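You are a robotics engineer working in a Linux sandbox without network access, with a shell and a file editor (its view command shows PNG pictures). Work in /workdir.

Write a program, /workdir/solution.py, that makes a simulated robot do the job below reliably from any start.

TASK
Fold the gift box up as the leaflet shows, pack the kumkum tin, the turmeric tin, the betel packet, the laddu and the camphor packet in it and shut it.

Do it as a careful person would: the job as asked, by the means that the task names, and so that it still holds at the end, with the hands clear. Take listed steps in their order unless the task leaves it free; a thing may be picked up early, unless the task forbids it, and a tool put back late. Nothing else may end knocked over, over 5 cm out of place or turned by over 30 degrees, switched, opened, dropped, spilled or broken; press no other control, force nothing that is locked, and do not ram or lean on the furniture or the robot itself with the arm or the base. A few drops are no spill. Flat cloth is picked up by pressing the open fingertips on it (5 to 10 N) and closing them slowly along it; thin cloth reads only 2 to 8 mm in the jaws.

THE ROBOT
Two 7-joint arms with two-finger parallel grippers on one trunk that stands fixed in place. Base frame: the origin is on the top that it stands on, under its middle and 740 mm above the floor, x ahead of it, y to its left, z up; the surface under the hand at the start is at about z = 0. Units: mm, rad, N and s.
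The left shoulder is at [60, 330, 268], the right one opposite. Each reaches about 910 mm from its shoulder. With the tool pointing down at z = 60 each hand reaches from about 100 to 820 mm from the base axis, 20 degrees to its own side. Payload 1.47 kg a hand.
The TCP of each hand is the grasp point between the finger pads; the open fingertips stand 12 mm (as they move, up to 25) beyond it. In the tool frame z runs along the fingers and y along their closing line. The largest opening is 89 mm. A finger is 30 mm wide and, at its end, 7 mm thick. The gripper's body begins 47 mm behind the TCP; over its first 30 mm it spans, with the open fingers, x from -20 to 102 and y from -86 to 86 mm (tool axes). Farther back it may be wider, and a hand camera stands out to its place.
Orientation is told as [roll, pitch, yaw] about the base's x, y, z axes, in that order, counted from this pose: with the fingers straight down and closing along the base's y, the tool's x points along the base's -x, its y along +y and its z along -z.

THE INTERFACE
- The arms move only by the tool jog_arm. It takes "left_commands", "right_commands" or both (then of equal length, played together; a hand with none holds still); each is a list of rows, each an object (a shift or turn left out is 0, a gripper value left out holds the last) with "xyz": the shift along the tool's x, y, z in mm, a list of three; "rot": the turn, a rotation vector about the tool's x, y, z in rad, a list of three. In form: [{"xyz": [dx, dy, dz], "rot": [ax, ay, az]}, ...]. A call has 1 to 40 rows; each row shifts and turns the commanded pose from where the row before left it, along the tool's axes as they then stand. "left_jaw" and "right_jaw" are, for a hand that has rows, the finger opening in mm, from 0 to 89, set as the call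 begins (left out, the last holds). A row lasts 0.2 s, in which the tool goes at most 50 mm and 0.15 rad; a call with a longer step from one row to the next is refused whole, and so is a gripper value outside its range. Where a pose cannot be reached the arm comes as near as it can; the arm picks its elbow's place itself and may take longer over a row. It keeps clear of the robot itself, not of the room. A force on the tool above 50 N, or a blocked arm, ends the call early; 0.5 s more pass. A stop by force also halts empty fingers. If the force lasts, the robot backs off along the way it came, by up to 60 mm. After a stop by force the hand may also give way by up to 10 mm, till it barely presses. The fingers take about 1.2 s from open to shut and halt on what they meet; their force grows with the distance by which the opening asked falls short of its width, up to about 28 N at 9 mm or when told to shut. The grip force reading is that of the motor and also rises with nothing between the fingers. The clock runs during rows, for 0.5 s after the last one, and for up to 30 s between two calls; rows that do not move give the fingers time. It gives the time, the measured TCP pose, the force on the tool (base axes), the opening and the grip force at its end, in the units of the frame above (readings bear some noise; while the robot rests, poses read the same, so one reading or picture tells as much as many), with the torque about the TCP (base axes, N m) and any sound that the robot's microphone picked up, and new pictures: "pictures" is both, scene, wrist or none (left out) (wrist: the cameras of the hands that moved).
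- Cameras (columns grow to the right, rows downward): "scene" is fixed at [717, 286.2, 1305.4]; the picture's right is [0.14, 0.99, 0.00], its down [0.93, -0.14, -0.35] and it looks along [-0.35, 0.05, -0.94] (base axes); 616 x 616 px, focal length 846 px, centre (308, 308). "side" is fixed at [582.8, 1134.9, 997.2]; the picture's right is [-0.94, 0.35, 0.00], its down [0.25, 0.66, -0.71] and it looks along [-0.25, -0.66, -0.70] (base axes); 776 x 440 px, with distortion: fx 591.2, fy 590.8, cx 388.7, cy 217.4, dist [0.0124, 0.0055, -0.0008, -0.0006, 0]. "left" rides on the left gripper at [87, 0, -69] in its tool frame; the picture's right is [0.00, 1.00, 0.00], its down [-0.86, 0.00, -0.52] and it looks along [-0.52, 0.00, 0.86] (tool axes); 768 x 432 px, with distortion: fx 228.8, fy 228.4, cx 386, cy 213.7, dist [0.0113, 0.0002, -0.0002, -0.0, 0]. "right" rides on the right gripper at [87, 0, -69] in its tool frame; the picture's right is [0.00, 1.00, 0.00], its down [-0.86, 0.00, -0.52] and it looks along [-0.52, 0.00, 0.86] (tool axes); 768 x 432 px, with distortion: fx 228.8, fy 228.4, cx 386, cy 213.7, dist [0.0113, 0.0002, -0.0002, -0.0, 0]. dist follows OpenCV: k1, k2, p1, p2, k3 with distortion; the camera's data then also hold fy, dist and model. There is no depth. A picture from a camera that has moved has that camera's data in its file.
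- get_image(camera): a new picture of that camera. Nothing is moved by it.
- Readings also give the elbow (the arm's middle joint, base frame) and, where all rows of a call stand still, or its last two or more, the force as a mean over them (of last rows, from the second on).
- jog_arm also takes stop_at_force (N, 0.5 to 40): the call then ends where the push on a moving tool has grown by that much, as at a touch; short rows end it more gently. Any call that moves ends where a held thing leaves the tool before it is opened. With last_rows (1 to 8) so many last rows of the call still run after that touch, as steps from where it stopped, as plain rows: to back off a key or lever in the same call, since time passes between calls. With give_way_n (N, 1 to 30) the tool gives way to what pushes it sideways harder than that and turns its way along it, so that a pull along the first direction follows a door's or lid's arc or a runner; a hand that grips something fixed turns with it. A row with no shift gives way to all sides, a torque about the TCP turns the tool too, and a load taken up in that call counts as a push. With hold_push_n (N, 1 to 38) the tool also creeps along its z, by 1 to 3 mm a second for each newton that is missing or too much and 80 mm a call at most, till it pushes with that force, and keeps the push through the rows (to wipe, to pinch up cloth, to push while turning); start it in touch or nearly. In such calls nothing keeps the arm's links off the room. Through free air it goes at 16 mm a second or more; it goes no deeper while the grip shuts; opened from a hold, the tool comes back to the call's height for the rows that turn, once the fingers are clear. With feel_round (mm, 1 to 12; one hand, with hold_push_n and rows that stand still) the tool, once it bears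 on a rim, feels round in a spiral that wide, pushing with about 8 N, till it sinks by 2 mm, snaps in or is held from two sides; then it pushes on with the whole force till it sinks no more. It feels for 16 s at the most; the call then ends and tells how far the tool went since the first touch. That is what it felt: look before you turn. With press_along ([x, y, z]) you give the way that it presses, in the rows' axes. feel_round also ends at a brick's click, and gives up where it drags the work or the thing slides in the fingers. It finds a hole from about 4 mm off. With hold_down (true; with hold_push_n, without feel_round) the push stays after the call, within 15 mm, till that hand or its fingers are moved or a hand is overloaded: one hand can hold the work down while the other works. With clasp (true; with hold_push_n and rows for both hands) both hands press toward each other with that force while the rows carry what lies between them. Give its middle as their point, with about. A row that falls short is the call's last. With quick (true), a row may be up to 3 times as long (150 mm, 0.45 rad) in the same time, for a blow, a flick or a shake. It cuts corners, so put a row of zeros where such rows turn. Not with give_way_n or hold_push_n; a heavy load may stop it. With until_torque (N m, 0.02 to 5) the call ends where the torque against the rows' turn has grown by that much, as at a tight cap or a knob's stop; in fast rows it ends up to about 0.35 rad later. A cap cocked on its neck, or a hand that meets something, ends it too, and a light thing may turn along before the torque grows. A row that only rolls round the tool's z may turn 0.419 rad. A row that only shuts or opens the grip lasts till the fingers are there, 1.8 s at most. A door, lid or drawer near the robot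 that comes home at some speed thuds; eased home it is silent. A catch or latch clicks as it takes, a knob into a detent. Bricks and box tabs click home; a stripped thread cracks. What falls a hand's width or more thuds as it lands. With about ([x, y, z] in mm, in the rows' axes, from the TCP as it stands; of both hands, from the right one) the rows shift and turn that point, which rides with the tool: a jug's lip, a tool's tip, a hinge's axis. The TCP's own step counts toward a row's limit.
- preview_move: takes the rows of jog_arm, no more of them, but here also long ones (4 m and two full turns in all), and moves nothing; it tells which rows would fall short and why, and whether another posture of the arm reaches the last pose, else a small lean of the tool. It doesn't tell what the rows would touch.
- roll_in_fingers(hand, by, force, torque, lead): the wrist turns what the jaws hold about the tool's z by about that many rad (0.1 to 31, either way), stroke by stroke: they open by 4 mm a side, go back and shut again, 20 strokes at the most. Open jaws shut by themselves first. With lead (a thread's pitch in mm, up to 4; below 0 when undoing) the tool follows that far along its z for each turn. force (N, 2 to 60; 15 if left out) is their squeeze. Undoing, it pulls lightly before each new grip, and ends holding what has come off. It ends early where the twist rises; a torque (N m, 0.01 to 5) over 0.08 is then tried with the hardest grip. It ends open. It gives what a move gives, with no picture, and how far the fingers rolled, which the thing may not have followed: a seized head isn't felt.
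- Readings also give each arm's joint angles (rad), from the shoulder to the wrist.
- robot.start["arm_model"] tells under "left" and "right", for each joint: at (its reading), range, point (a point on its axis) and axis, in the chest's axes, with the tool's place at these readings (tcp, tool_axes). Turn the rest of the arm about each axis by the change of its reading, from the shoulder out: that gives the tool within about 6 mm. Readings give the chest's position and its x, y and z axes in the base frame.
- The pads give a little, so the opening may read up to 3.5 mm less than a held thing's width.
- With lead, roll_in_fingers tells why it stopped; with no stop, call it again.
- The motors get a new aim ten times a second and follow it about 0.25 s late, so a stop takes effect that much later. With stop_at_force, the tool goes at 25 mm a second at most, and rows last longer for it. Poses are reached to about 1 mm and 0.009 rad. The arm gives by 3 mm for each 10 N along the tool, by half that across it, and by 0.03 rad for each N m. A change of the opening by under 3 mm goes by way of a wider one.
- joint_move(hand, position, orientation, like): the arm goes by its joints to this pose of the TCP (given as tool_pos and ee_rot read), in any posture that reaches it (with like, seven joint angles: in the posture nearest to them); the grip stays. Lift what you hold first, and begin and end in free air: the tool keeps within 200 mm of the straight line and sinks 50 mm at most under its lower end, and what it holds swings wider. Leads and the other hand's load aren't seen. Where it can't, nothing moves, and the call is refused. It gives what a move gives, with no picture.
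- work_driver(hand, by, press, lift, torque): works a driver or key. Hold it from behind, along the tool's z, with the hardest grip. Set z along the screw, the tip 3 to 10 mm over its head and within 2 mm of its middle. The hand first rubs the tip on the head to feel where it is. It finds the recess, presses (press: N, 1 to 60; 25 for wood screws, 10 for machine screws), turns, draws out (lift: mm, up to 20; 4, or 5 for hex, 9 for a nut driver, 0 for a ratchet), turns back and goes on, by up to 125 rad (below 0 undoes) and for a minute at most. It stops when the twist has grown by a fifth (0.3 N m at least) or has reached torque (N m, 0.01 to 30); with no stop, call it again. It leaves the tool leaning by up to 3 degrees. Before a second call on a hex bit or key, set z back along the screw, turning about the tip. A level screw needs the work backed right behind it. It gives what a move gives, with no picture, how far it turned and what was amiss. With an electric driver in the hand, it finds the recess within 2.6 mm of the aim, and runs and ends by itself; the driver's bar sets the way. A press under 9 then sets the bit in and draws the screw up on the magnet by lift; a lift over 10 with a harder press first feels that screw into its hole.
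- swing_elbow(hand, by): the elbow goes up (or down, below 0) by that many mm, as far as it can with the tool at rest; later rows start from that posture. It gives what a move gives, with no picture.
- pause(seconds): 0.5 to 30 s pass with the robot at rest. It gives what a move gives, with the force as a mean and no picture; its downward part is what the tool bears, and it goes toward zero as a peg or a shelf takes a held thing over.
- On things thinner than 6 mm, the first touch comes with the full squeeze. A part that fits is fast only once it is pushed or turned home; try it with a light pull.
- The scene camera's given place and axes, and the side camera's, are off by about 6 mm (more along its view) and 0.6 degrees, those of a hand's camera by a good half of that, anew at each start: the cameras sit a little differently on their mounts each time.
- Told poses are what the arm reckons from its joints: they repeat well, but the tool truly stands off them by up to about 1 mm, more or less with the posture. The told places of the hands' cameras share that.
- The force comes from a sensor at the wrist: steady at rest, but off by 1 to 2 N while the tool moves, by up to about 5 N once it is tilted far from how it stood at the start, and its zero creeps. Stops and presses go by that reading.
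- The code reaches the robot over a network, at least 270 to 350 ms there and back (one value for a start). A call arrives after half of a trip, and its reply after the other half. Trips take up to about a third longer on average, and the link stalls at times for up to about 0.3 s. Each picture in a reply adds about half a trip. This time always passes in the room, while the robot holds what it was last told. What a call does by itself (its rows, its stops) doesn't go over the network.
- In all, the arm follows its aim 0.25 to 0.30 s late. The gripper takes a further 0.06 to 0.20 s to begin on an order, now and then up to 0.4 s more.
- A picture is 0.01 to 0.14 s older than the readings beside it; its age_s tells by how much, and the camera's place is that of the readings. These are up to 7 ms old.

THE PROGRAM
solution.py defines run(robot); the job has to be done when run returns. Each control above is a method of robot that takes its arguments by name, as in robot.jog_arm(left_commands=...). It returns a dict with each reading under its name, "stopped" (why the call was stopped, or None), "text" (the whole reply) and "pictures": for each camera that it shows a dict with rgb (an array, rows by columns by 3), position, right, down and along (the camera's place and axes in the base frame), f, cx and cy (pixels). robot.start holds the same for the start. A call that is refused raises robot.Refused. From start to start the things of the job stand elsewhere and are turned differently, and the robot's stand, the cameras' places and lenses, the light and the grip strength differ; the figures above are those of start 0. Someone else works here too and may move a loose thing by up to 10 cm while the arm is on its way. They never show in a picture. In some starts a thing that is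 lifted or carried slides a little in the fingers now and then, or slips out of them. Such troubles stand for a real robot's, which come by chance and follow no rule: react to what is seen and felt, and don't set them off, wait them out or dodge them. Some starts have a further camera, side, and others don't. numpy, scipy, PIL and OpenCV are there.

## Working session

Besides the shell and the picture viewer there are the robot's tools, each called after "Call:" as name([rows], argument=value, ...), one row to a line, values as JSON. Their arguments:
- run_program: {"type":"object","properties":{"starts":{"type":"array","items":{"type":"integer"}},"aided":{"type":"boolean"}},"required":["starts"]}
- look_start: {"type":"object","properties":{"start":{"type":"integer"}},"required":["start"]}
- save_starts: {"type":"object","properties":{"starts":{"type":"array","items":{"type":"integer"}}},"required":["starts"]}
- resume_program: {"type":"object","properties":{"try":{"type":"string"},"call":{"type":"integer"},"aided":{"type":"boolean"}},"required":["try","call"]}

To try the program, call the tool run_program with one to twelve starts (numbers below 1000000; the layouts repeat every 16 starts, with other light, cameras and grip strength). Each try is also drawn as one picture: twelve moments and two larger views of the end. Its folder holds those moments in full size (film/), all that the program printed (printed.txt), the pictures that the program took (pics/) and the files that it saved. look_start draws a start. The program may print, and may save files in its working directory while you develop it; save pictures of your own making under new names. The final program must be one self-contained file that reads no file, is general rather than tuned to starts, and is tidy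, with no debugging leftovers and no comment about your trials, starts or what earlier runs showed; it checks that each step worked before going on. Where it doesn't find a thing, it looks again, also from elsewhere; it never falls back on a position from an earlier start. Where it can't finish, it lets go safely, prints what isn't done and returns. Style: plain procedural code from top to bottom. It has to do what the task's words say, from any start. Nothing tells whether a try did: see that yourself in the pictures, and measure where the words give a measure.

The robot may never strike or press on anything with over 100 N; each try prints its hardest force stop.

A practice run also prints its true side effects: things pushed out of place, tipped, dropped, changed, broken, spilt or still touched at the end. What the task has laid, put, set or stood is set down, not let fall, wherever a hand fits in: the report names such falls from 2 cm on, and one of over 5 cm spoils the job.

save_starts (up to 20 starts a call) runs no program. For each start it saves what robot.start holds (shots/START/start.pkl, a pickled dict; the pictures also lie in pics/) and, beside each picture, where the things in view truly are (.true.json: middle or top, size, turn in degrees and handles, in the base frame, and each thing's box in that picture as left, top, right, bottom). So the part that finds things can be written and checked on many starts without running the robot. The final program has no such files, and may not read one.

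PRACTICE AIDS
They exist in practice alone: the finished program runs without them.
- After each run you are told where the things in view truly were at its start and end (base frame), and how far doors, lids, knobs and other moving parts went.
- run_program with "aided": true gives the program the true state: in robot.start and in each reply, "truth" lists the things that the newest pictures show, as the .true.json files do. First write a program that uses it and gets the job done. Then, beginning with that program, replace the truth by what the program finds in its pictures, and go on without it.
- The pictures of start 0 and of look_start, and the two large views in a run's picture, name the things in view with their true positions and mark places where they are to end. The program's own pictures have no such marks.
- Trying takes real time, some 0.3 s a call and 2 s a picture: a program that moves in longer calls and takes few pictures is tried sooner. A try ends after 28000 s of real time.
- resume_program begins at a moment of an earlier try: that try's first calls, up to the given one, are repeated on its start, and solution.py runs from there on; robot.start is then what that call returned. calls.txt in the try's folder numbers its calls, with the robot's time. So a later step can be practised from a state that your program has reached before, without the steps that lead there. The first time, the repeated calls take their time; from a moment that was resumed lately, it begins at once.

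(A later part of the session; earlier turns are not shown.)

```bash
cd /workdir; cat src/c_arm.py src/d_move.py
```

```text
# ---------------------------------------------------------------- the arms and the room

BASE = {"left": np.array([60.0, 330.0, 0.0]), "right": np.array([60.0, -330.0, 0.0])}
SIGN = {"left": 1, "right": -1}
SHOULDER_Z, UPPER_ARM, FOREARM, WRIST_OFFSET, HAND_LENGTH = 268.0, 297.7, 351.2, 76.0, 247.0
UPPER_ARM_BEND, FOREARM_BEND = 10.16, 12.75

# Balls that cover a hand (tool frame) and then its arm, from the wrist to the shoulder.
HAND_BALLS = np.array([(0, 0, 8), (0, 42, -55), (0, -42, -55), (82, 0, -72), (0, 0, -110), (0, 0, -180), (0, 0, -247)])
RADII = np.array([16, 32, 32, 25, 46, 46, 50, 48, 48, 58, 56, 66])


def fingertip(opening):
    """How far the fingertips stand beyond the TCP; they swing out as the jaws shut."""
    return np.sqrt(55 ** 2 - (opening / 2 - 8.9) ** 2) - 29.8


def aim(tip, facing, opening=0, lean=0, toward=(0, 0), flank=0):
    """The TCP's pose with the middle of the fingertips at tip and the camera on the facing side.

    The hand leans toward a side. With flank, the point that far to that side of the middle is at tip instead.
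    """
    toward, facing = unit(np.array([*toward, 0.0])), np.array([*facing, 0.0])
    along = unit(-cos(lean) * Z - sin(lean) * toward)
    facing = unit(facing - along * (facing @ along))
    pose = shift(tip - fingertip(opening) * along - flank * (cos(lean) * toward - sin(lean) * Z))
    pose[:3, :3] = np.stack([facing, np.cross(along, facing), along], 1)
    return pose


def posture(hand, poses):
    """The elbow-up joint angles for TCP poses, the wrist's distance from the shoulder, and the arm's balls."""
    facing, along = poses[..., :3, 0], poses[..., :3, 2]
    shoulder = BASE[hand] + SHOULDER_Z * Z
    knuckle = poses[..., :3, 3] - HAND_LENGTH * along - shoulder
    offset = roll_axis = unit(knuckle * (1, 1, 0))
    for _ in range(5):
        offset = unit(offset + unit(roll_axis - dot(roll_axis, along)[..., None] * along))
        wrist = knuckle - WRIST_OFFSET * offset
        outward, span = unit(wrist * (1, 1, 0)), np.linalg.norm(wrist, axis=-1)
        rise = np.arcsin(wrist[..., 2] / span)
        upper = np.degrees(rise + np.arccos(np.clip((UPPER_ARM ** 2 + span ** 2 - FOREARM ** 2) / (2 * UPPER_ARM * span), -1, 1)))
        fore = np.degrees(rise - np.arccos(np.clip((FOREARM ** 2 + span ** 2 - UPPER_ARM ** 2) / (2 * FOREARM * span), -1, 1)))
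        roll_axis = outward * cos(fore - FOREARM_BEND)[..., None] + Z * sin(fore - FOREARM_BEND)[..., None]

    def angle(a, b, axis):
        return np.degrees(np.arctan2(dot(np.cross(a, b), axis), dot(a, b)))

    lift = 90 - upper - UPPER_ARM_BEND
    joints = np.stack([
        -SIGN[hand] * heading(outward), lift, 0 * lift, 90 - fore + FOREARM_BEND - lift,
        SIGN[hand] * angle(np.cross(Z, outward), np.cross(offset, along), -roll_axis),
        np.degrees(np.arctan2(dot(roll_axis, offset), dot(roll_axis, along))),
        SIGN[hand] * angle(offset, facing, -along)], -1)
    elbow = UPPER_ARM * (outward * cos(upper)[..., None] + Z * sin(upper)[..., None])
    arm = shoulder + np.stack([wrist, wrist - 170 * roll_axis, elbow, elbow / 2, 0 * elbow], -2)
    return joints, span, np.concatenate([carried(poses, HAND_BALLS), arm], -2)


def map_room(leaflet, bearing, board, box):
    """Notes the obstacles, where the table surely is, and where walls may be.

    The table spans all that stands on it. Walls may run behind the leaflet and along the table's ends,
    but only some way beyond the robot and the things of the job.
    """
    job.leaflet, job.board = placed(leaflet), placed(board)
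    sheet = rim(rectangle(-LEAFLET_WIDTH / 2, LEAFLET_WIDTH / 2, -LEAFLET_DEPTH / 2, LEAFLET_DEPTH / 2), 25)[0]
    job.leaflet_rim, job.board_rim = carried(job.leaflet, sheet), carried(job.board, rim(BOARD, 25)[0])
    blank = carried(placed(box), rim(rectangle(-90, 90, -140, 240), 25)[0])
    bearings = bearing + np.array([0, 90, 180, 270])
    job.room_axes = np.stack([cos(bearings), sin(bearings), 0 * bearings])
    extents = [(np.array(points) @ job.room_axes).max(0) for points in (job.leaflet_rim, job.board_rim, blank, list(BASE.values()))]
    job.table = np.max(np.array(extents) + [[0], [0], [0], [30]], 0)
    job.walls = np.max(np.array(extents) + [[40] * 4, [200] * 4, [200] * 4, [230, 185, 230, 2000]], 0)


def on_table(points):
    """How far inside the table the outermost of the points lies."""
    return (job.table - points @ job.room_axes).min((-1, -2))


def leeway(hand, poses):
    """The least room, in mm, that the arm has at each pose: to the limits of its joints and to fixed things."""
    joints, span, balls = posture(hand, poses)
    limits = [640 - span, span - 125, 3 * (172 - np.abs(joints[..., 6])), 3 * (160 - np.abs(joints[..., 4])),
              3 * (joints[..., 5] + 10), 3 * (165 - joints[..., 5]), 3 * (150 - np.abs(joints[..., 0]))]
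    own = np.linalg.norm(balls[..., :6, :2] - BASE[hand][:2], axis=-1) - RADII[:6] - 72
    other = np.linalg.norm(balls[..., :2] - BASE[OTHER[hand]][:2], axis=-1) - 75
    pole = np.linalg.norm(balls[..., :2], axis=-1) - 62
    u, v, z = np.moveaxis((balls - job.leaflet[:3, 3]) @ job.leaflet[:3, :3], -1, 0)
    ahead = -(v + LEAFLET_DEPTH / 2) * cos(LEAFLET_TILT) + z * sin(LEAFLET_TILT)
    sheet = np.max([np.abs(u) - LEAFLET_WIDTH / 2, ahead, z - LEAFLET_HEIGHT], 0)
    walls = (job.walls - balls @ job.room_axes).min(-1)
    return np.min(limits + [own.min(-1), (np.min([other, pole, sheet, walls], 0) - RADII).min(-1)], 0)


def gap_between(balls, other_balls, skip=0):
    """The least gap between two arms; the first skip balls of the one are not held against those of the other."""
    gaps = np.linalg.norm(balls[..., :, None, :] - other_balls[..., None, :, :], axis=-1) - RADII[:, None] - RADII
    gaps[..., :skip, :skip] = np.inf
    return gaps.min((-1, -2))


# ---------------------------------------------------------------- moving the hands

UPRIGHT = np.diag([-1.0, 1.0, -1.0])
STILL = {"xyz": [0, 0, 0]}
PARKING_HEIGHT = 330


def reading(hand, what):
    return np.array(job.readings[f"{hand}_{what}"], float)


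def measured(hand):
    pose = shift(reading(hand, "tool_pos"))
    pose[:3, :3] = Rotation.from_euler("xyz", reading(hand, "ee_rot")).as_matrix() @ UPRIGHT
    return pose


def difference(start, end):
    """The shift and the rotation vector (rad) from one pose to another, in the first one's axes."""
    step = np.linalg.inv(start) @ end
    return step[:3, 3], Rotation.from_matrix(step[:3, :3]).as_rotvec()


def subdivided(start, poses, pace):
    """The poses with so many between them that no row is longer than pace."""
    path = [start]
    for end in poses:
        start = path[-1]
        offset, rotation = difference(start, end)
        count = int(max(np.linalg.norm(offset) / pace, np.linalg.norm(rotation) / 0.148)) + 1
        path += [start @ shift(offset * k / count) @ turn(rotation, np.degrees(np.linalg.norm(rotation)) * k / count)
                 for k in range(1, count + 1)]
    return path[1:]


def jog(hand, poses, jaw=None, pace=45, rest=0, holding=False, **options):
    """Moves a hand through poses and lets it rest for some rows. With holding, a slip is a failure."""
    path = subdivided(job.aims[hand], poses, pace)
    path += (path[-1:] or [job.aims[hand]]) * rest
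    if jaw is not None:
        options[f"{hand}_jaw"] = float(np.clip(jaw, 0, 89))
    reply = None
    while path:
        part, path = path[:40], path[40:]
        steps = [difference(a, b) for a, b in zip([job.aims[hand]] + part, part)]
        options[f"{hand}_commands"] = [{"xyz": offset.tolist(), "rot": rotation.tolist()} for offset, rotation in steps]
        reply = job.robot.jog_arm(**options)
        job.readings.update(reply)
        job.aims[hand], here, stop = part[-1], measured(hand), reply["stopped"]
        lag = np.linalg.norm(here[:3, 3] - part[-1][:3, 3])
        if not stop and lag < 7 + 0.8 * np.linalg.norm(reading(hand, "contact_force")):
            continue
        job.aims[hand] = here
        if stop and "as much as was asked" in stop:
            break
        if holding or not stop or "held thing left" not in stop:
            raise Stuck(f"the {hand} hand stopped short: {stop or 'out of reach'}")
        nearest = np.argmin([np.abs((pose - here)[:3] * (100, 100, 100, 1)).sum() for pose in part])
        path = subdivided(here, part[nearest + 1:] + path, pace)
    return reply


def work(hand, poses, **options):
    """Jogs through poses that are given in the box frame."""
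    return jog(hand, [placed(job.spot) @ pose for pose in poses], **options)


def in_box(hand):
    """The hand's measured pose in the box frame."""
    return np.linalg.inv(placed(job.spot)) @ measured(hand)


def aim_in_box(hand):
    return np.linalg.inv(placed(job.spot)) @ job.aims[hand]


def touch_down(hand, depth, force=3):
    """Lowers the hand slowly till it touches something, and tells whether it did."""
    return bool(jog(hand, [shift(-depth * Z) @ job.aims[hand]], pace=1.2, stop_at_force=force)["stopped"])


def raised(pose, height):
    """The pose lifted, if need be, till the whole hand is above this height."""
    lowest = (carried(pose, HAND_BALLS)[:, 2] - RADII[:len(HAND_BALLS)]).min()
    return shift(Z * max(height - lowest, 0)) @ pose


def rise(hand, jaw=None, height=None):
    """Takes the hand straight up, by default well above the box."""
    jog(hand, [raised(job.aims[hand], height or travel_height())], jaw=jaw)


def travel_height():
    return 60 + max(50, *(panel[:, 2].max() for panel in panel_corners(job.folds)))


def polar(hand, pose):
    """A pose as the arm takes it: the wrist's radius, bearing and height, the hand's tilt, and its roll."""
    along = pose[:3, 2]
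    tilt = unit(np.cross(-Z, along)) * np.degrees(np.arccos(min(-along[2], 1)))
    wrist = pose[:3, 3] - HAND_LENGTH * along - BASE[hand]
    roll = heading(turn(tilt, -np.linalg.norm(tilt))[:3, :3] @ pose[:3, 0]) - heading(wrist)
    return np.array([np.hypot(*wrist[:2]), heading(wrist), wrist[2], *tilt[:2], wrap(roll)])


def unpolar(hand, values):
    radius, bearing, height, *tilt, roll = values
    pose = turn((*tilt, 0), np.hypot(*tilt)) @ turn(Z, bearing + roll) @ turn(X, 180)
    return shift(BASE[hand] + (radius * cos(bearing), radius * sin(bearing), height)) @ pose @ shift(HAND_LENGTH * Z)


def sweep(hand, start, end, count=12):
    """The poses that the hand goes through when the arm swings from one pose to another."""
    return np.array([unpolar(hand, values) for values in np.linspace(polar(hand, start), polar(hand, end), count + 1)[1:]])


def swing(hand, pose):
    """Takes the hand to a pose by the arm's joints, elbow up; where that is refused, by rows."""
    start = job.aims[hand]
    for end in sweep(hand, start, pose, int(abs(polar(hand, pose)[1] - polar(hand, start)[1]) / 75) + 1):
        try:
            reply = job.robot.joint_move(
                hand=hand, position=end[:3, 3].tolist(), like=np.radians(posture(hand, end)[0]).tolist(),
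                orientation=Rotation.from_matrix(end[:3, :3] @ UPRIGHT).as_euler("xyz").tolist())
        except job.robot.Refused:
            jog(hand, sweep(hand, job.aims[hand], end))
            continue
        job.readings.update(reply)
        job.aims[hand] = measured(hand) if reply["stopped"] else end
        if reply["stopped"]:
            raise Stuck(f"the {hand} arm stopped on its way: {reply['stopped']}")


def passage(hand, end, heed_other=True):
    """The poses to swing by on the way to a pose, going higher or nearer where needed, and all poses passed."""
    start = raised(job.aims[hand], travel_height())
    other = posture(OTHER[hand], job.aims[OTHER[hand]])[2]
    best = (-np.inf,)
    for height, radius in ((0, 0), (0, 330), (200, 0), (200, 330), (300, 0), (300, 330), (380, 300)):
        stops = [start, raised(start, height), raised(end, height), end]
        if radius:
            middle = (polar(hand, stops[1]) + polar(hand, stops[2])) / 2
            stops.insert(2, unpolar(hand, (radius, *middle[1:])))
        path = np.concatenate([sweep(hand, a, b) for a, b in zip(stops, stops[1:])])
        room = leeway(hand, path)
        if heed_other:
            room = np.minimum(room, gap_between(posture(hand, path)[2], other))
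        lack = min(room.min() - min(20, room[0], room[-1]) + 3, 0)
        best = max(best, (lack, [b for a, b in zip(stops, stops[1:]) if not np.allclose(a, b, atol=0.01)], path), key=lambda b: b[0])
        if lack == 0:
            break
    return best[1:]


def travel(hand, pose, jaw=None):
    """Takes the hand up and over to the place above a pose."""
    if jaw is not None or job.aims[hand][2, 3] < raised(job.aims[hand], travel_height())[2, 3] - 1:
        rise(hand, jaw)
    for stop in passage(hand, raised(pose, travel_height()))[0]:
        swing(hand, stop)


def make_room(hand, poses):
    """Parks the other hand, if it is low or near where this one is about to go."""
    idle = OTHER[hand]
    path = passage(hand, raised(poses[0], travel_height()), heed_other=False)[1]
    busy = posture(hand, np.concatenate([path[::2], poses]))[2]
    now = polar(idle, job.aims[idle])
    places = [(radius, bearing * SIGN[idle], PARKING_HEIGHT + HAND_LENGTH, 0, 0, np.clip(now[5], -130, 130))
              for radius in (250, 330) for bearing in range(-30, 121, 15)]
    places = np.array([job.aims[idle]] + [unpolar(idle, place) for place in places])
    gaps = gap_between(posture(idle, places)[2][:, None], busy).min(1)
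    if gaps[0] > 70 and places[0, 2, 3] > PARKING_HEIGHT - 40:
        return
    effort = np.linalg.norm(places[:, :3, 3] - places[0, :3, 3], axis=1)
    merit = 3 * np.minimum(gaps, 160) + 10 * np.minimum(leeway(idle, places), 35) - 0.3 * effort
    travel(idle, places[1 + merit[1:].argmax()])
```

```bash
cd /workdir; cat src/e_plan.py src/f_look.py src/g_fold.py
```

```text
# ---------------------------------------------------------------- where the box can be worked on

BOTH = (1, -1)
CELL = np.array([15, 15, 7.5])
ENOUGH, ROOMY, TOO_TIGHT = 15, 40, -15  # leeways
REGRIP, CARRY_HEIGHT = 500, 260  # a new grip is worth 500 mm of sliding
POSTS, POST_RADII = np.array([*BASE.values(), (0, 0, 0)]), np.array([65, 65, 55])
FLOOR_RESTS = rectangle(-70, 70, -55, 70)


def way(hand, poses, other_poses=None, rests=(), lifts=None, dislike=0, **choices):
    """One way to do a step.

    It has the hand's key poses in the box frame, the other hand's at the same moments, points that need table
    under them, and the area (x0, x1, y0, y1) in which card is lifted.
    """
    keys = {hand: np.array(poses)}
    if other_poses is not None:
        keys[OTHER[hand]] = np.array(other_poses)
    return SimpleNamespace(hand=hand, keys=keys, rests=[(x, y, 0) for x, y in [*FLOOR_RESTS, *rests]],
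                           lifts=lifts, dislike=dislike, **choices)


def way_leeway(choice, spots):
    """The least room that a way has, with the box at each of the spots."""
    boxes = placed(spots)
    least = on_table(carried(boxes, choice.rests)) + 30
    if choice.lifts:
        posts = carried(np.linalg.inv(boxes), POSTS)[..., :2]
        gaps = np.linalg.norm(posts - np.clip(posts, choice.lifts[::2], choice.lifts[1::2]), axis=-1) - POST_RADII
        least = np.minimum(least, 2 * gaps.min(1) + ENOUGH)
    for keys in zip(*choice.keys.values()):
        live = np.flatnonzero(least > -60)
        poses = {hand: boxes[live] @ key for hand, key in zip(choice.keys, keys)}
        rooms = [np.minimum(leeway(hand, pose), above_board(pose) + ENOUGH) for hand, pose in poses.items()]
        if len(poses) == 2:
            rooms.append(gap_between(*[posture(hand, pose)[2] for hand, pose in poses.items()], skip=len(HAND_BALLS)))
        least[live] = np.min([least[live], *rooms], 0)
    return least - choice.dislike


def above_board(poses):
    """The gap between a hand and the board with what stands on it."""
    balls = np.abs(carried(np.linalg.inv(job.board) @ poses, HAND_BALLS))
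    return ((balls - (72, 112, 35)).max(-1) - RADII[:len(HAND_BALLS)]).min(-1)


def best_way(ways):
    """The way that suits the box's spot best, the one nearer to where the hands are if there is room, and its leeway."""
    rooms = np.array([way_leeway(choice, job.spot[None])[0] for choice in ways])
    effort = [np.abs(polar(choice.hand, placed(job.spot) @ choice.keys[choice.hand][0])
                     - polar(choice.hand, job.aims[choice.hand])) @ (1, 5, 1, 1, 1, 1) / 100 + choice.dislike for choice in ways]
    best = np.argmax(np.minimum(rooms, ROOMY) - effort)
    return ways[best], rooms[best]


def box_gaps(spots):
    """At each spot: the box's gap to what would stop it, to the board, and from its flat parts to the robot's posts."""
    poses = placed(spots)

    def gaps(panels, points):
        mask = np.zeros((500, 500), np.uint8)
        for panel in panels:
            cv2.fillPoly(mask, [np.int32(panel[:, :2] / 2 + 250.5)], 1)
        shape = 2 * (cv2.distanceTransform(1 - mask, cv2.DIST_L2, 5) - cv2.distanceTransform(mask, cv2.DIST_L2, 5))
        return sample(shape, (points[:, :2] - poses[:, None, :2, 3]) @ poses[:, :2, :2] / 2 + 250, 300.0)

    panels = panel_corners(job.folds)
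    standing = panels[:1] + [panel for panel in panels if panel[:, 2].max() > 15]
    firm = np.minimum(gaps(panels, job.leaflet_rim).min(1), (gaps(standing, POSTS) - POST_RADII).min(1))
    return firm, gaps(panels, job.board_rim).min(1), (gaps(panels, POSTS) - POST_RADII).min(1)


def open_cells(lift):
    """A grid of spots about the box's own: the spots it can pass, their places in the grid, and the box's gaps there."""
    ranges = [np.arange(-int((job.spot[0] - 40) / CELL[0]), (820 - job.spot[0]) / CELL[0]),
              np.arange(-int((job.spot[1] + 850) / CELL[1]), (850 - job.spot[1]) / CELL[1]), np.arange(360 / CELL[2])]
    cells = lattice(*ranges)
    spots = job.spot + cells * CELL
    support = on_table(carried(placed(spots), [(x, y, 0) for x, y in FLOOR_RESTS]))
    cells, spots = [values[support >= min(-10, *support[~cells.any(1)] - 1)] for values in (cells, spots)]
    firm, board, posts = box_gaps(spots)
    here = ~cells.any(1)
    off_board = board >= min(6, *board[here] - 2)
    keep = (firm >= min(6, *firm[here] - 2)) & (off_board | (lift > 0))
    return spots[keep], np.int32(cells[keep]), off_board[keep], np.minimum(firm, board)[keep], posts[keep]


def plan_move(ways, later, grips, lift):
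    """Plans moves to a spot that suits one of the ways and, if it can, the later steps too.

    Gives the first move's grip, the spots that it passes, and the leeway at the end of all moves.
    The graph has a layer of spots for the box at rest and one for each grip.
    """
    spots, cells, off_board, gap, posts = open_cells(lift)
    count, start = len(spots), np.flatnonzero(~cells.any(1))[0]
    cells = cells - cells.min(0) + (1, 1, 0)
    grid = np.full((*(cells.max(0)[:2] + 2), round(360 / CELL[2])), -1)
    grid[tuple(cells.T)] = np.arange(count)
    toll = 1 + np.clip(25 - gap, 0, 25) / 4 + np.clip(10 - posts, 0, 30) / 10
    steps = [(1, 0, 0), (0, 1, 0), (1, 1, 0), (1, -1, 0), (0, 0, 1), (1, 0, 1), (-1, 0, 1), (0, 1, 1), (0, -1, 1)]
    edges = []
    for layer, grip in enumerate(grips, 1):
        pose = grip.keys[grip.hand][-1]
        room = np.min([leeway(grip.hand, shift(Z * z) @ placed(spots) @ pose) for z in {0, lift}], 0)
        usable, cost = np.append(room > 5, False), toll + np.clip(25 - room, 0, 25) / 8
        ends = np.flatnonzero(usable[:-1] & off_board)
        edges.append((ends, layer * count + ends, np.full(len(ends), REGRIP / 2 + grip.dislike)))
        for step in steps if grip.turns else steps[:4]:
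            beside = grid[tuple(((cells + step) % grid.shape).T)]
            pairs = np.flatnonzero(usable[:-1] & usable[beside])
            edges.append((layer * count + pairs, layer * count + beside[pairs], CELL[0] * np.linalg.norm(step) * cost[pairs]))
    tails, heads, lengths = map(np.concatenate, zip(*edges))
    graph = coo_matrix((lengths, (tails, heads)), ((len(grips) + 1) * count,) * 2).tocsr()
    effort, before = dijkstra(graph, directed=False, indices=start, return_predecessors=True)

    goals = np.argsort(effort[:count])[:np.isfinite(effort[:count]).sum()]
    goals = np.concatenate([goals[:2000], goals[2000::len(goals) // 5000 + 1]])
    room = np.max([way_leeway(choice, spots[goals]) for choice in ways], 0)
    score = effort[goals] + 60 * np.maximum(ENOUGH + 10 - room, 0) + 15 * np.maximum(ROOMY - room, 0) + 150 * (toll[goals] - 1)
    shortlist = np.argsort(score)[:3000]
    for step in later:
        later_room = np.max([way_leeway(choice, spots[goals[shortlist]]) for choice in step], 0)
        score[shortlist] += 25 * np.clip(ENOUGH + 15 - later_room, 0, 30)
    best = shortlist[score[shortlist].argmin()]
    nodes = [goals[best]]
    while nodes[-1] != start:
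        nodes.append(before[nodes[-1]])
    if len(nodes) == 1:
        return None, None, room[best]
    layers, route = np.divmod(nodes[-2::-1], count)
    route = spots[route[:np.argmin(layers)]]
    route[:, 2] = np.unwrap(route[:, 2], period=360)
    route[1:-1] = (route[:-2] + route[1:-1] + route[2:]) / 3
    return grips[layers[0] - 1], route, room[best]


# ---------------------------------------------------------------- keeping track of things

SURE, UNSURE = 0.72, 0.55  # how far the edges seen agree with the box as fitted


def locate(pictures, doubt):
    """The best fit of the box: near where it was, or else anywhere. Hinges in doubt may stand at any listed angle."""
    def fitted(spot):
        folds = dict(job.folds)
        for name, angles in doubt.items():
            folds[name] = max(angles, key=lambda angle: cover(pictures, spot, {**folds, name: angle}) - 4 * abs(angle - job.folds[name]))
        return fit_box(pictures, spot, folds)

    fits = []
    if job.spot is not None:
        fits.append(fitted(job.spot))
        if fits[0].share < SURE:
            fits.append(fitted(search_box(pictures, job.folds, job.spot)))
    if not any(fit.share >= SURE for fit in fits) and (spot := search_box(pictures, job.folds)) is not None:
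        corners = np.concatenate(panel_corners(job.folds))
        ends = Y * (corners[:, 1].min() + corners[:, 1].max())
        fits += [fitted(spot), fitted(np.append(carried(placed(spot), [ends])[0, :2], spot[2] + 180))]
    return max(fits, key=lambda fit: fit.hits, default=None)


def look(*hands, doubt={}, pictures=()):
    """Looks at the box from above and from these hands, and notes its spot and its folds."""
    fit = locate([*pictures, *(take(name) for name in ("scene", *hands))], doubt)
    if fit is None or fit.share < UNSURE:
        raise Stuck("the box cannot be made out")
    job.spot, job.folds = fit.spot, fit.folds
    if pictures and fit.share >= SURE:
        job.mounts, job.mount_weight = fit.mounts, fit.mount_weight
    return fit


def try_camera(hand):
    """Learns how a hand's camera sits on its mount, by looking at the box with the hand rolled both ways."""
    home, pictures = job.aims[hand], [take(hand)]
    values = polar(hand, home)
    for side in BOTH:
        for roll in (90, 70, 50, 30):
            pose = turn(Z, side * roll, home[:3, 3]) @ home
            if abs(values[5] + side * roll) < 165 and leeway(hand, sweep(hand, home, pose)).min() > ENOUGH:
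                swing(hand, pose)
                pictures.append(take(hand))
                break
    swing(hand, home)
    if look(pictures=pictures).share >= SURE:
        job.untried_cameras.remove(hand)


def survey():
    """Finds the leaflet, the board and the blank, looking about with both hands till all three are clear."""
    pictures = [prepared(name, job.robot.start["pictures"][name]) for name in CAMERAS]
    for roll in (0, 110, -110, None):
        (leaflet, leaflet_score), (board, board_score), fit = find_leaflet(pictures), find_board(pictures), locate(pictures, {})
        if roll is None or (leaflet_score > 1.2 and board_score > 1.2 and fit and fit.share > SURE):
            break
        for hand in HANDS:
            rise(hand, height=PARKING_HEIGHT)
            swing(hand, unpolar(hand, (250, -35 * SIGN[hand], PARKING_HEIGHT + HAND_LENGTH, 0, 0, roll * SIGN[hand])))
            pictures.append(take(hand))
        pictures.append(take("scene"))
    if leaflet is None or board is None or fit is None:
        raise Stuck("the leaflet, the board or the box cannot be found")
    job.spot = fit.spot
    map_room(leaflet, find_room_bearing(pictures[0], leaflet), board, job.spot)


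# ---------------------------------------------------------------- taking hold of the box and moving it

def on_side(s, y, facing, out, z, opening=CARD, lean=0, flank=0):
    """A pose at side s, so far out from its hinge, the hand leaning over the floor."""
    return aim((s * (SIDE_X + out), y, z), (0, facing), opening, lean, (-s, 0), flank)


def on_front(x, facing, out=-3.5, z=20, opening=10, lean=0, flank=0):
    """A pose at the front wall, so far out from its hinge, the hand leaning over the floor."""
    return aim((x, -WALL_Y - out, z), (facing, 0), opening, lean, (0, 1), flank)


def pinch(hand, poses, what, least=0.5, most=7, pace=5, rest=3):
    """Shuts the jaws while going through poses, and checks that they hold what they should."""
    work(hand, poses, jaw=0, pace=pace, rest=rest)
    if not least < reading(hand, "grip_width") < most:
        jog(hand, [], rest=3)
    if not least < reading(hand, "grip_width") < most:
        raise Stuck(f"the {hand} hand missed {what}")


def let_go(hand, opening=40):
    jog(hand, [], jaw=opening, rest=2)
    rise(hand)


def pinch_side(hand, s, y, facing, z=18):
    """Takes a side deep between the fingers, which stands it upright."""
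    reach = WALL_H * cos(job.folds["side", s])
    opening, low = max(reach + 30, 42), np.interp(reach, (10, 45), (z, 9))
    work(hand, [raised(on_side(s, y, facing, reach / 2 + 2, 0), 75)], jaw=opening)
    work(hand, [on_side(s, y, facing, reach / 2 + 2, low, opening)], pace=30)
    pinch(hand, [on_side(s, y, facing, 0, low + 1), on_side(s, y, facing, 0, z)], "a side")
    job.folds["side", s] = max(job.folds["side", s], 50)


def pinch_front(hand, x, facing, out=-3.5, opening=40):
    """Takes the finished front wall between the fingers, which also draws the box under them."""
    work(hand, [raised(on_front(x, facing, out), 75)], jaw=opening)
    work(hand, [on_front(x, facing, out)], pace=30)
    pinch(hand, [on_front(x, facing)], "the front wall", 6, 13, pace=3)


def press_down(hand, pose, force, above=75):
    """Sets the fingertips down at a pose and leaves them pressing with about that force."""
    work(hand, [raised(pose, above), shift(5 * Z) @ pose])
    if not touch_down(hand, 13):
        raise Stuck(f"the {hand} hand found nothing to press on")
    for _ in range(6):
        lack = force - reading(hand, "contact_force")[2]
        if lack < 3:
            return
        jog(hand, [shift(-Z * min(6, lack / 2.2)) @ job.aims[hand]], pace=3, rest=1)
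    raise Stuck(f"the {hand} hand could not press firmly")


def box_grips():
    """The ways to take hold of the box as it now is; the flat blank can only be drawn along under the fingertips."""
    grips = []
    for hand in HANDS:
        for facing in BOTH:
            grips += [way(hand, [on_side(s, y, facing, 0, 18)], at="side", s=s, y=y, facing=facing, turns=True, dislike=abs(y))
                      for s in BOTH for y in (0,) if job.folds["side", s] > 15]
            if job.folds["inner"] > 45:
                grips.append(way(hand, [on_front(0, facing)], at="front", facing=facing, turns=True))
    return grips or [way(hand, [aim((0, 0, CARD), facing)], at="floor", turns=False)
                     for hand in HANDS for facing in ((1, 0), (-1, 0), (0, 1), (0, -1))]


def move_box(grip, route, lift):
    """Takes the box by a grip and slides it along the route, or carries it at a height."""
    hand = grip.hand
    if grip.at == "side":
        pinch_side(hand, grip.s, grip.y, grip.facing)
    elif grip.at == "front":
        pinch_front(hand, 0, grip.facing)
    else:
        jog(hand, [], jaw=0, rest=1)
        press_down(hand, grip.keys[hand][0], 12)
    hold = aim_in_box(hand)
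    path = [shift(lift * Z) @ placed(spot) @ hold for spot in (job.spot, *route[1:])]
    jog(hand, [*path, placed(route[-1]) @ hold], pace=25, holding=grip.at != "floor")
    job.spot = route[-1]
    let_go(hand, 0 if grip.at == "floor" else 36)
    look(hand)


def approach(choice):
    """Brings a way's hand above the box for a close look, and tells whether the box is where it was."""
    keys, before = placed(job.spot) @ choice.keys[choice.hand], job.spot
    make_room(choice.hand, keys)
    travel(choice.hand, keys[0])
    if choice.hand in job.untried_cameras:
        try_camera(choice.hand)
    look(choice.hand)
    return np.linalg.norm(job.spot[:2] - before[:2]) < 15 and abs(wrap(job.spot[2] - before[2])) < 5


def prepare(ways, later=()):
    """Moves the box till one of the ways has room, and gives that way with its hand above the box."""
    for _ in range(10):
        choice, room = best_way(ways)
        grip = None
        if room < ENOUGH:
            grips, lift = box_grips(), 0
            grip, route, reached = plan_move(ways, later, grips, lift)
            if reached < 0 and job.folds["inner"] < 45 and grips[0].at == "side":
                carry = plan_move(ways, later, grips, CARRY_HEIGHT)
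                if carry[2] > reached + 10:
                    (grip, route, reached), lift = carry, CARRY_HEIGHT
        if grip:
            if approach(grip):
                move_box(grip, route, lift)
        elif room < TOO_TIGHT:
            break
        elif approach(choice):
            return choice
    raise Stuck("there is no room to work on the box")


# ---------------------------------------------------------------- the sides and their ears

def lift_ways(sides):
    return [way(hand, [on_side(s, y, facing, 12, 0, 89), on_side(s, y, facing, 60, 0), on_side(s, y, facing, 13, 12, 80, 16),
                       on_side(s, y, facing, 25, 38, 12, 40), on_side(s, y, facing, 0, 110)],
                rests=[(s * 150, y)], lifts=(*sorted((s * 100, s * 153)), -118, 118), dislike=abs(y) / 5, s=s, y=y, facing=facing)
            for hand in HANDS for s in sides for facing in BOTH for y in (0, 25, -25)]


def prise_side(choice):
    """One finger pins the floor while the other catches the side's edge and prises it up a little.

    Gives how far below the card the hand had to aim for a firm press, and whether the edge was held to the end.
    """
    hand = choice.hand

    def heel(out, z, opening, lean):
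        return on_side(choice.s, choice.y, choice.facing, WALL_H + 4 - 96 + out, z, opening, lean, opening / 2 + 7)

    jog(hand, [], jaw=89, rest=1)
    press_down(hand, heel(0, CARD, 89, -2.2), 15, above=25)
    level = aim_in_box(hand)[2, 3] - heel(0, 0, 89, -2.2)[2, 3]
    work(hand, [heel(0, level, 84, -2.2)], jaw=73, rest=2)
    work(hand, [heel(k / 2, level - 1, 81 - k, 4 * k) for k in range(1, 5)], rest=4)
    held = reading(hand, "gripper_force") > 4
    work(hand, [heel(2, 10, 89, 12), heel(0, 30, 89, 0)], jaw=89, rest=1)
    return level, held


def gather_side(choice, level):
    """Shuts the fingers over a side that is off the table, so that it rises between them; tells whether it did."""
    def over_side(z, opening):
        return on_side(choice.s, choice.y, choice.facing, WALL_H / 2 - 1, z, opening)

    hand, opening = choice.hand, WALL_H + 12
    work(hand, [over_side(20, opening)], jaw=opening, rest=1)
    work(hand, [over_side(max(level, -7), opening)], pace=12)
    work(hand, [over_side(max(level, -7) + 2, 52)], jaw=0, rest=2)
    work(hand, [over_side(0.3 * WALL_H, 12)], pace=5)
    return 4 < reading(hand, "grip_width") < 30


def lift_side(choice):
    """Works a flat side off the table and bends it half up."""
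    hand, s, passes = choice.hand, choice.s, 0
    for _ in range(6):
        level, held = prise_side(choice)
        passes += 1 if held else 0.5
        look(hand)
        if passes >= 2:
            if gather_side(choice, level):
                break
            let_go(hand, 89)
            look(hand)
    else:
        raise Stuck("a side would not come off the table")
    gap = reading(hand, "grip_width")
    tips, slope = carried(in_box(hand), [Z * fingertip(gap)])[0], 0.3
    for _ in range(20):
        slope = np.arcsin(np.clip((tips[2] + gap * np.tan(slope) - CARD) / WALL_H, 0, 0.8))
    hinge, hold = (tips[0] + s * (gap / 2 - WALL_H * np.cos(slope)), 0, CARD / 2), aim_in_box(hand)
    work(hand, [turn(-s * Y, angle, hinge) @ hold for angle in range(8, 41, 8)], rest=3)
    jog(hand, [], jaw=70, rest=2)
    clear = on_side(s, choice.y, choice.facing, 20, 60, 70)
    work(hand, [clear, raised(clear, travel_height())])
    job.folds["side", s] = 42
    look(hand, doubt={("side", s): range(0, 61, 6)})
    if job.folds["side", s] < 15:
        raise Stuck("a side fell flat again")


def crease_path(s, facing):
    return [turn(-s * Y, angle, (s * SIDE_X, 0, CARD / 2)) @ on_side(s, 0, facing, 0, 18) for angle in np.linspace(0, 56, 8)]


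def crease_ways(sides):
    return [way(hand, crease_path(s, facing)[::7] + [on_side(s, 0, facing, 20, 10)], s=s, facing=facing)
            for hand in HANDS for s in sides for facing in BOTH]


def crease_side(choice):
    """Bends a side well past upright, so that it stays standing."""
    hand, s, path = choice.hand, choice.s, crease_path(choice.s, choice.facing)
    pinch_side(hand, s, 0, choice.facing)
    work(hand, path[1:], rest=28, holding=True)
    work(hand, path[-2::-1])
    let_go(hand)
    job.folds["side", s] = 84
    look(hand, doubt={("side", s): range(24, 97, 6)})
    if job.folds["side", s] < 72:
        raise Stuck("a side does not stand up")


def ear_path(s, t, facing, angles):
    hinge = (s * SIDE_X, t * 61, 0)
    return [turn(Z, s * t * angle, hinge) @ on_side(s, t * 97, facing, 0, 27) for angle in angles]


def ear_ways(ears):
    return [way(hand, ear_path(s, t, facing, (0, 30, 60, 90, 125, 155)), s=s, t=t, facing=facing)
            for hand in HANDS for _, s, t in ears for facing in BOTH]


def fold_ear(choice):
    """Rolls an ear in and well past square, bearing down a little so that the box does not spin with it."""
    hand, s, t = choice.hand, choice.s, choice.t
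    hinge, start = (s * SIDE_X, t * 61, 0), ear_path(s, t, choice.facing, [0])[0]
    beside = shift(X * s * 5) @ start
    work(hand, [raised(beside, 75)], jaw=40)
    work(hand, [beside], pace=30)
    pinch(hand, [start], "an ear")
    work(hand, [turn(t * X, 2, hinge) @ pose for pose in ear_path(s, t, choice.facing, np.linspace(0, 155, 20))], rest=15, holding=True)
    work(hand, ear_path(s, t, choice.facing, np.linspace(148, 90, 8)))
    let_go(hand, 30)
    box = placed(job.spot) @ turn(Z, s * t * 7, hinge)
    job.spot, job.folds["ear", s, t] = np.array([*box[:2, 3], heading(box[:3, 0])]), 83
    look(hand, doubt={("ear", s, t): (0, 30, 83)})
    if job.folds["ear", s, t] < 60:
        raise Stuck("an ear did not stay in")
```

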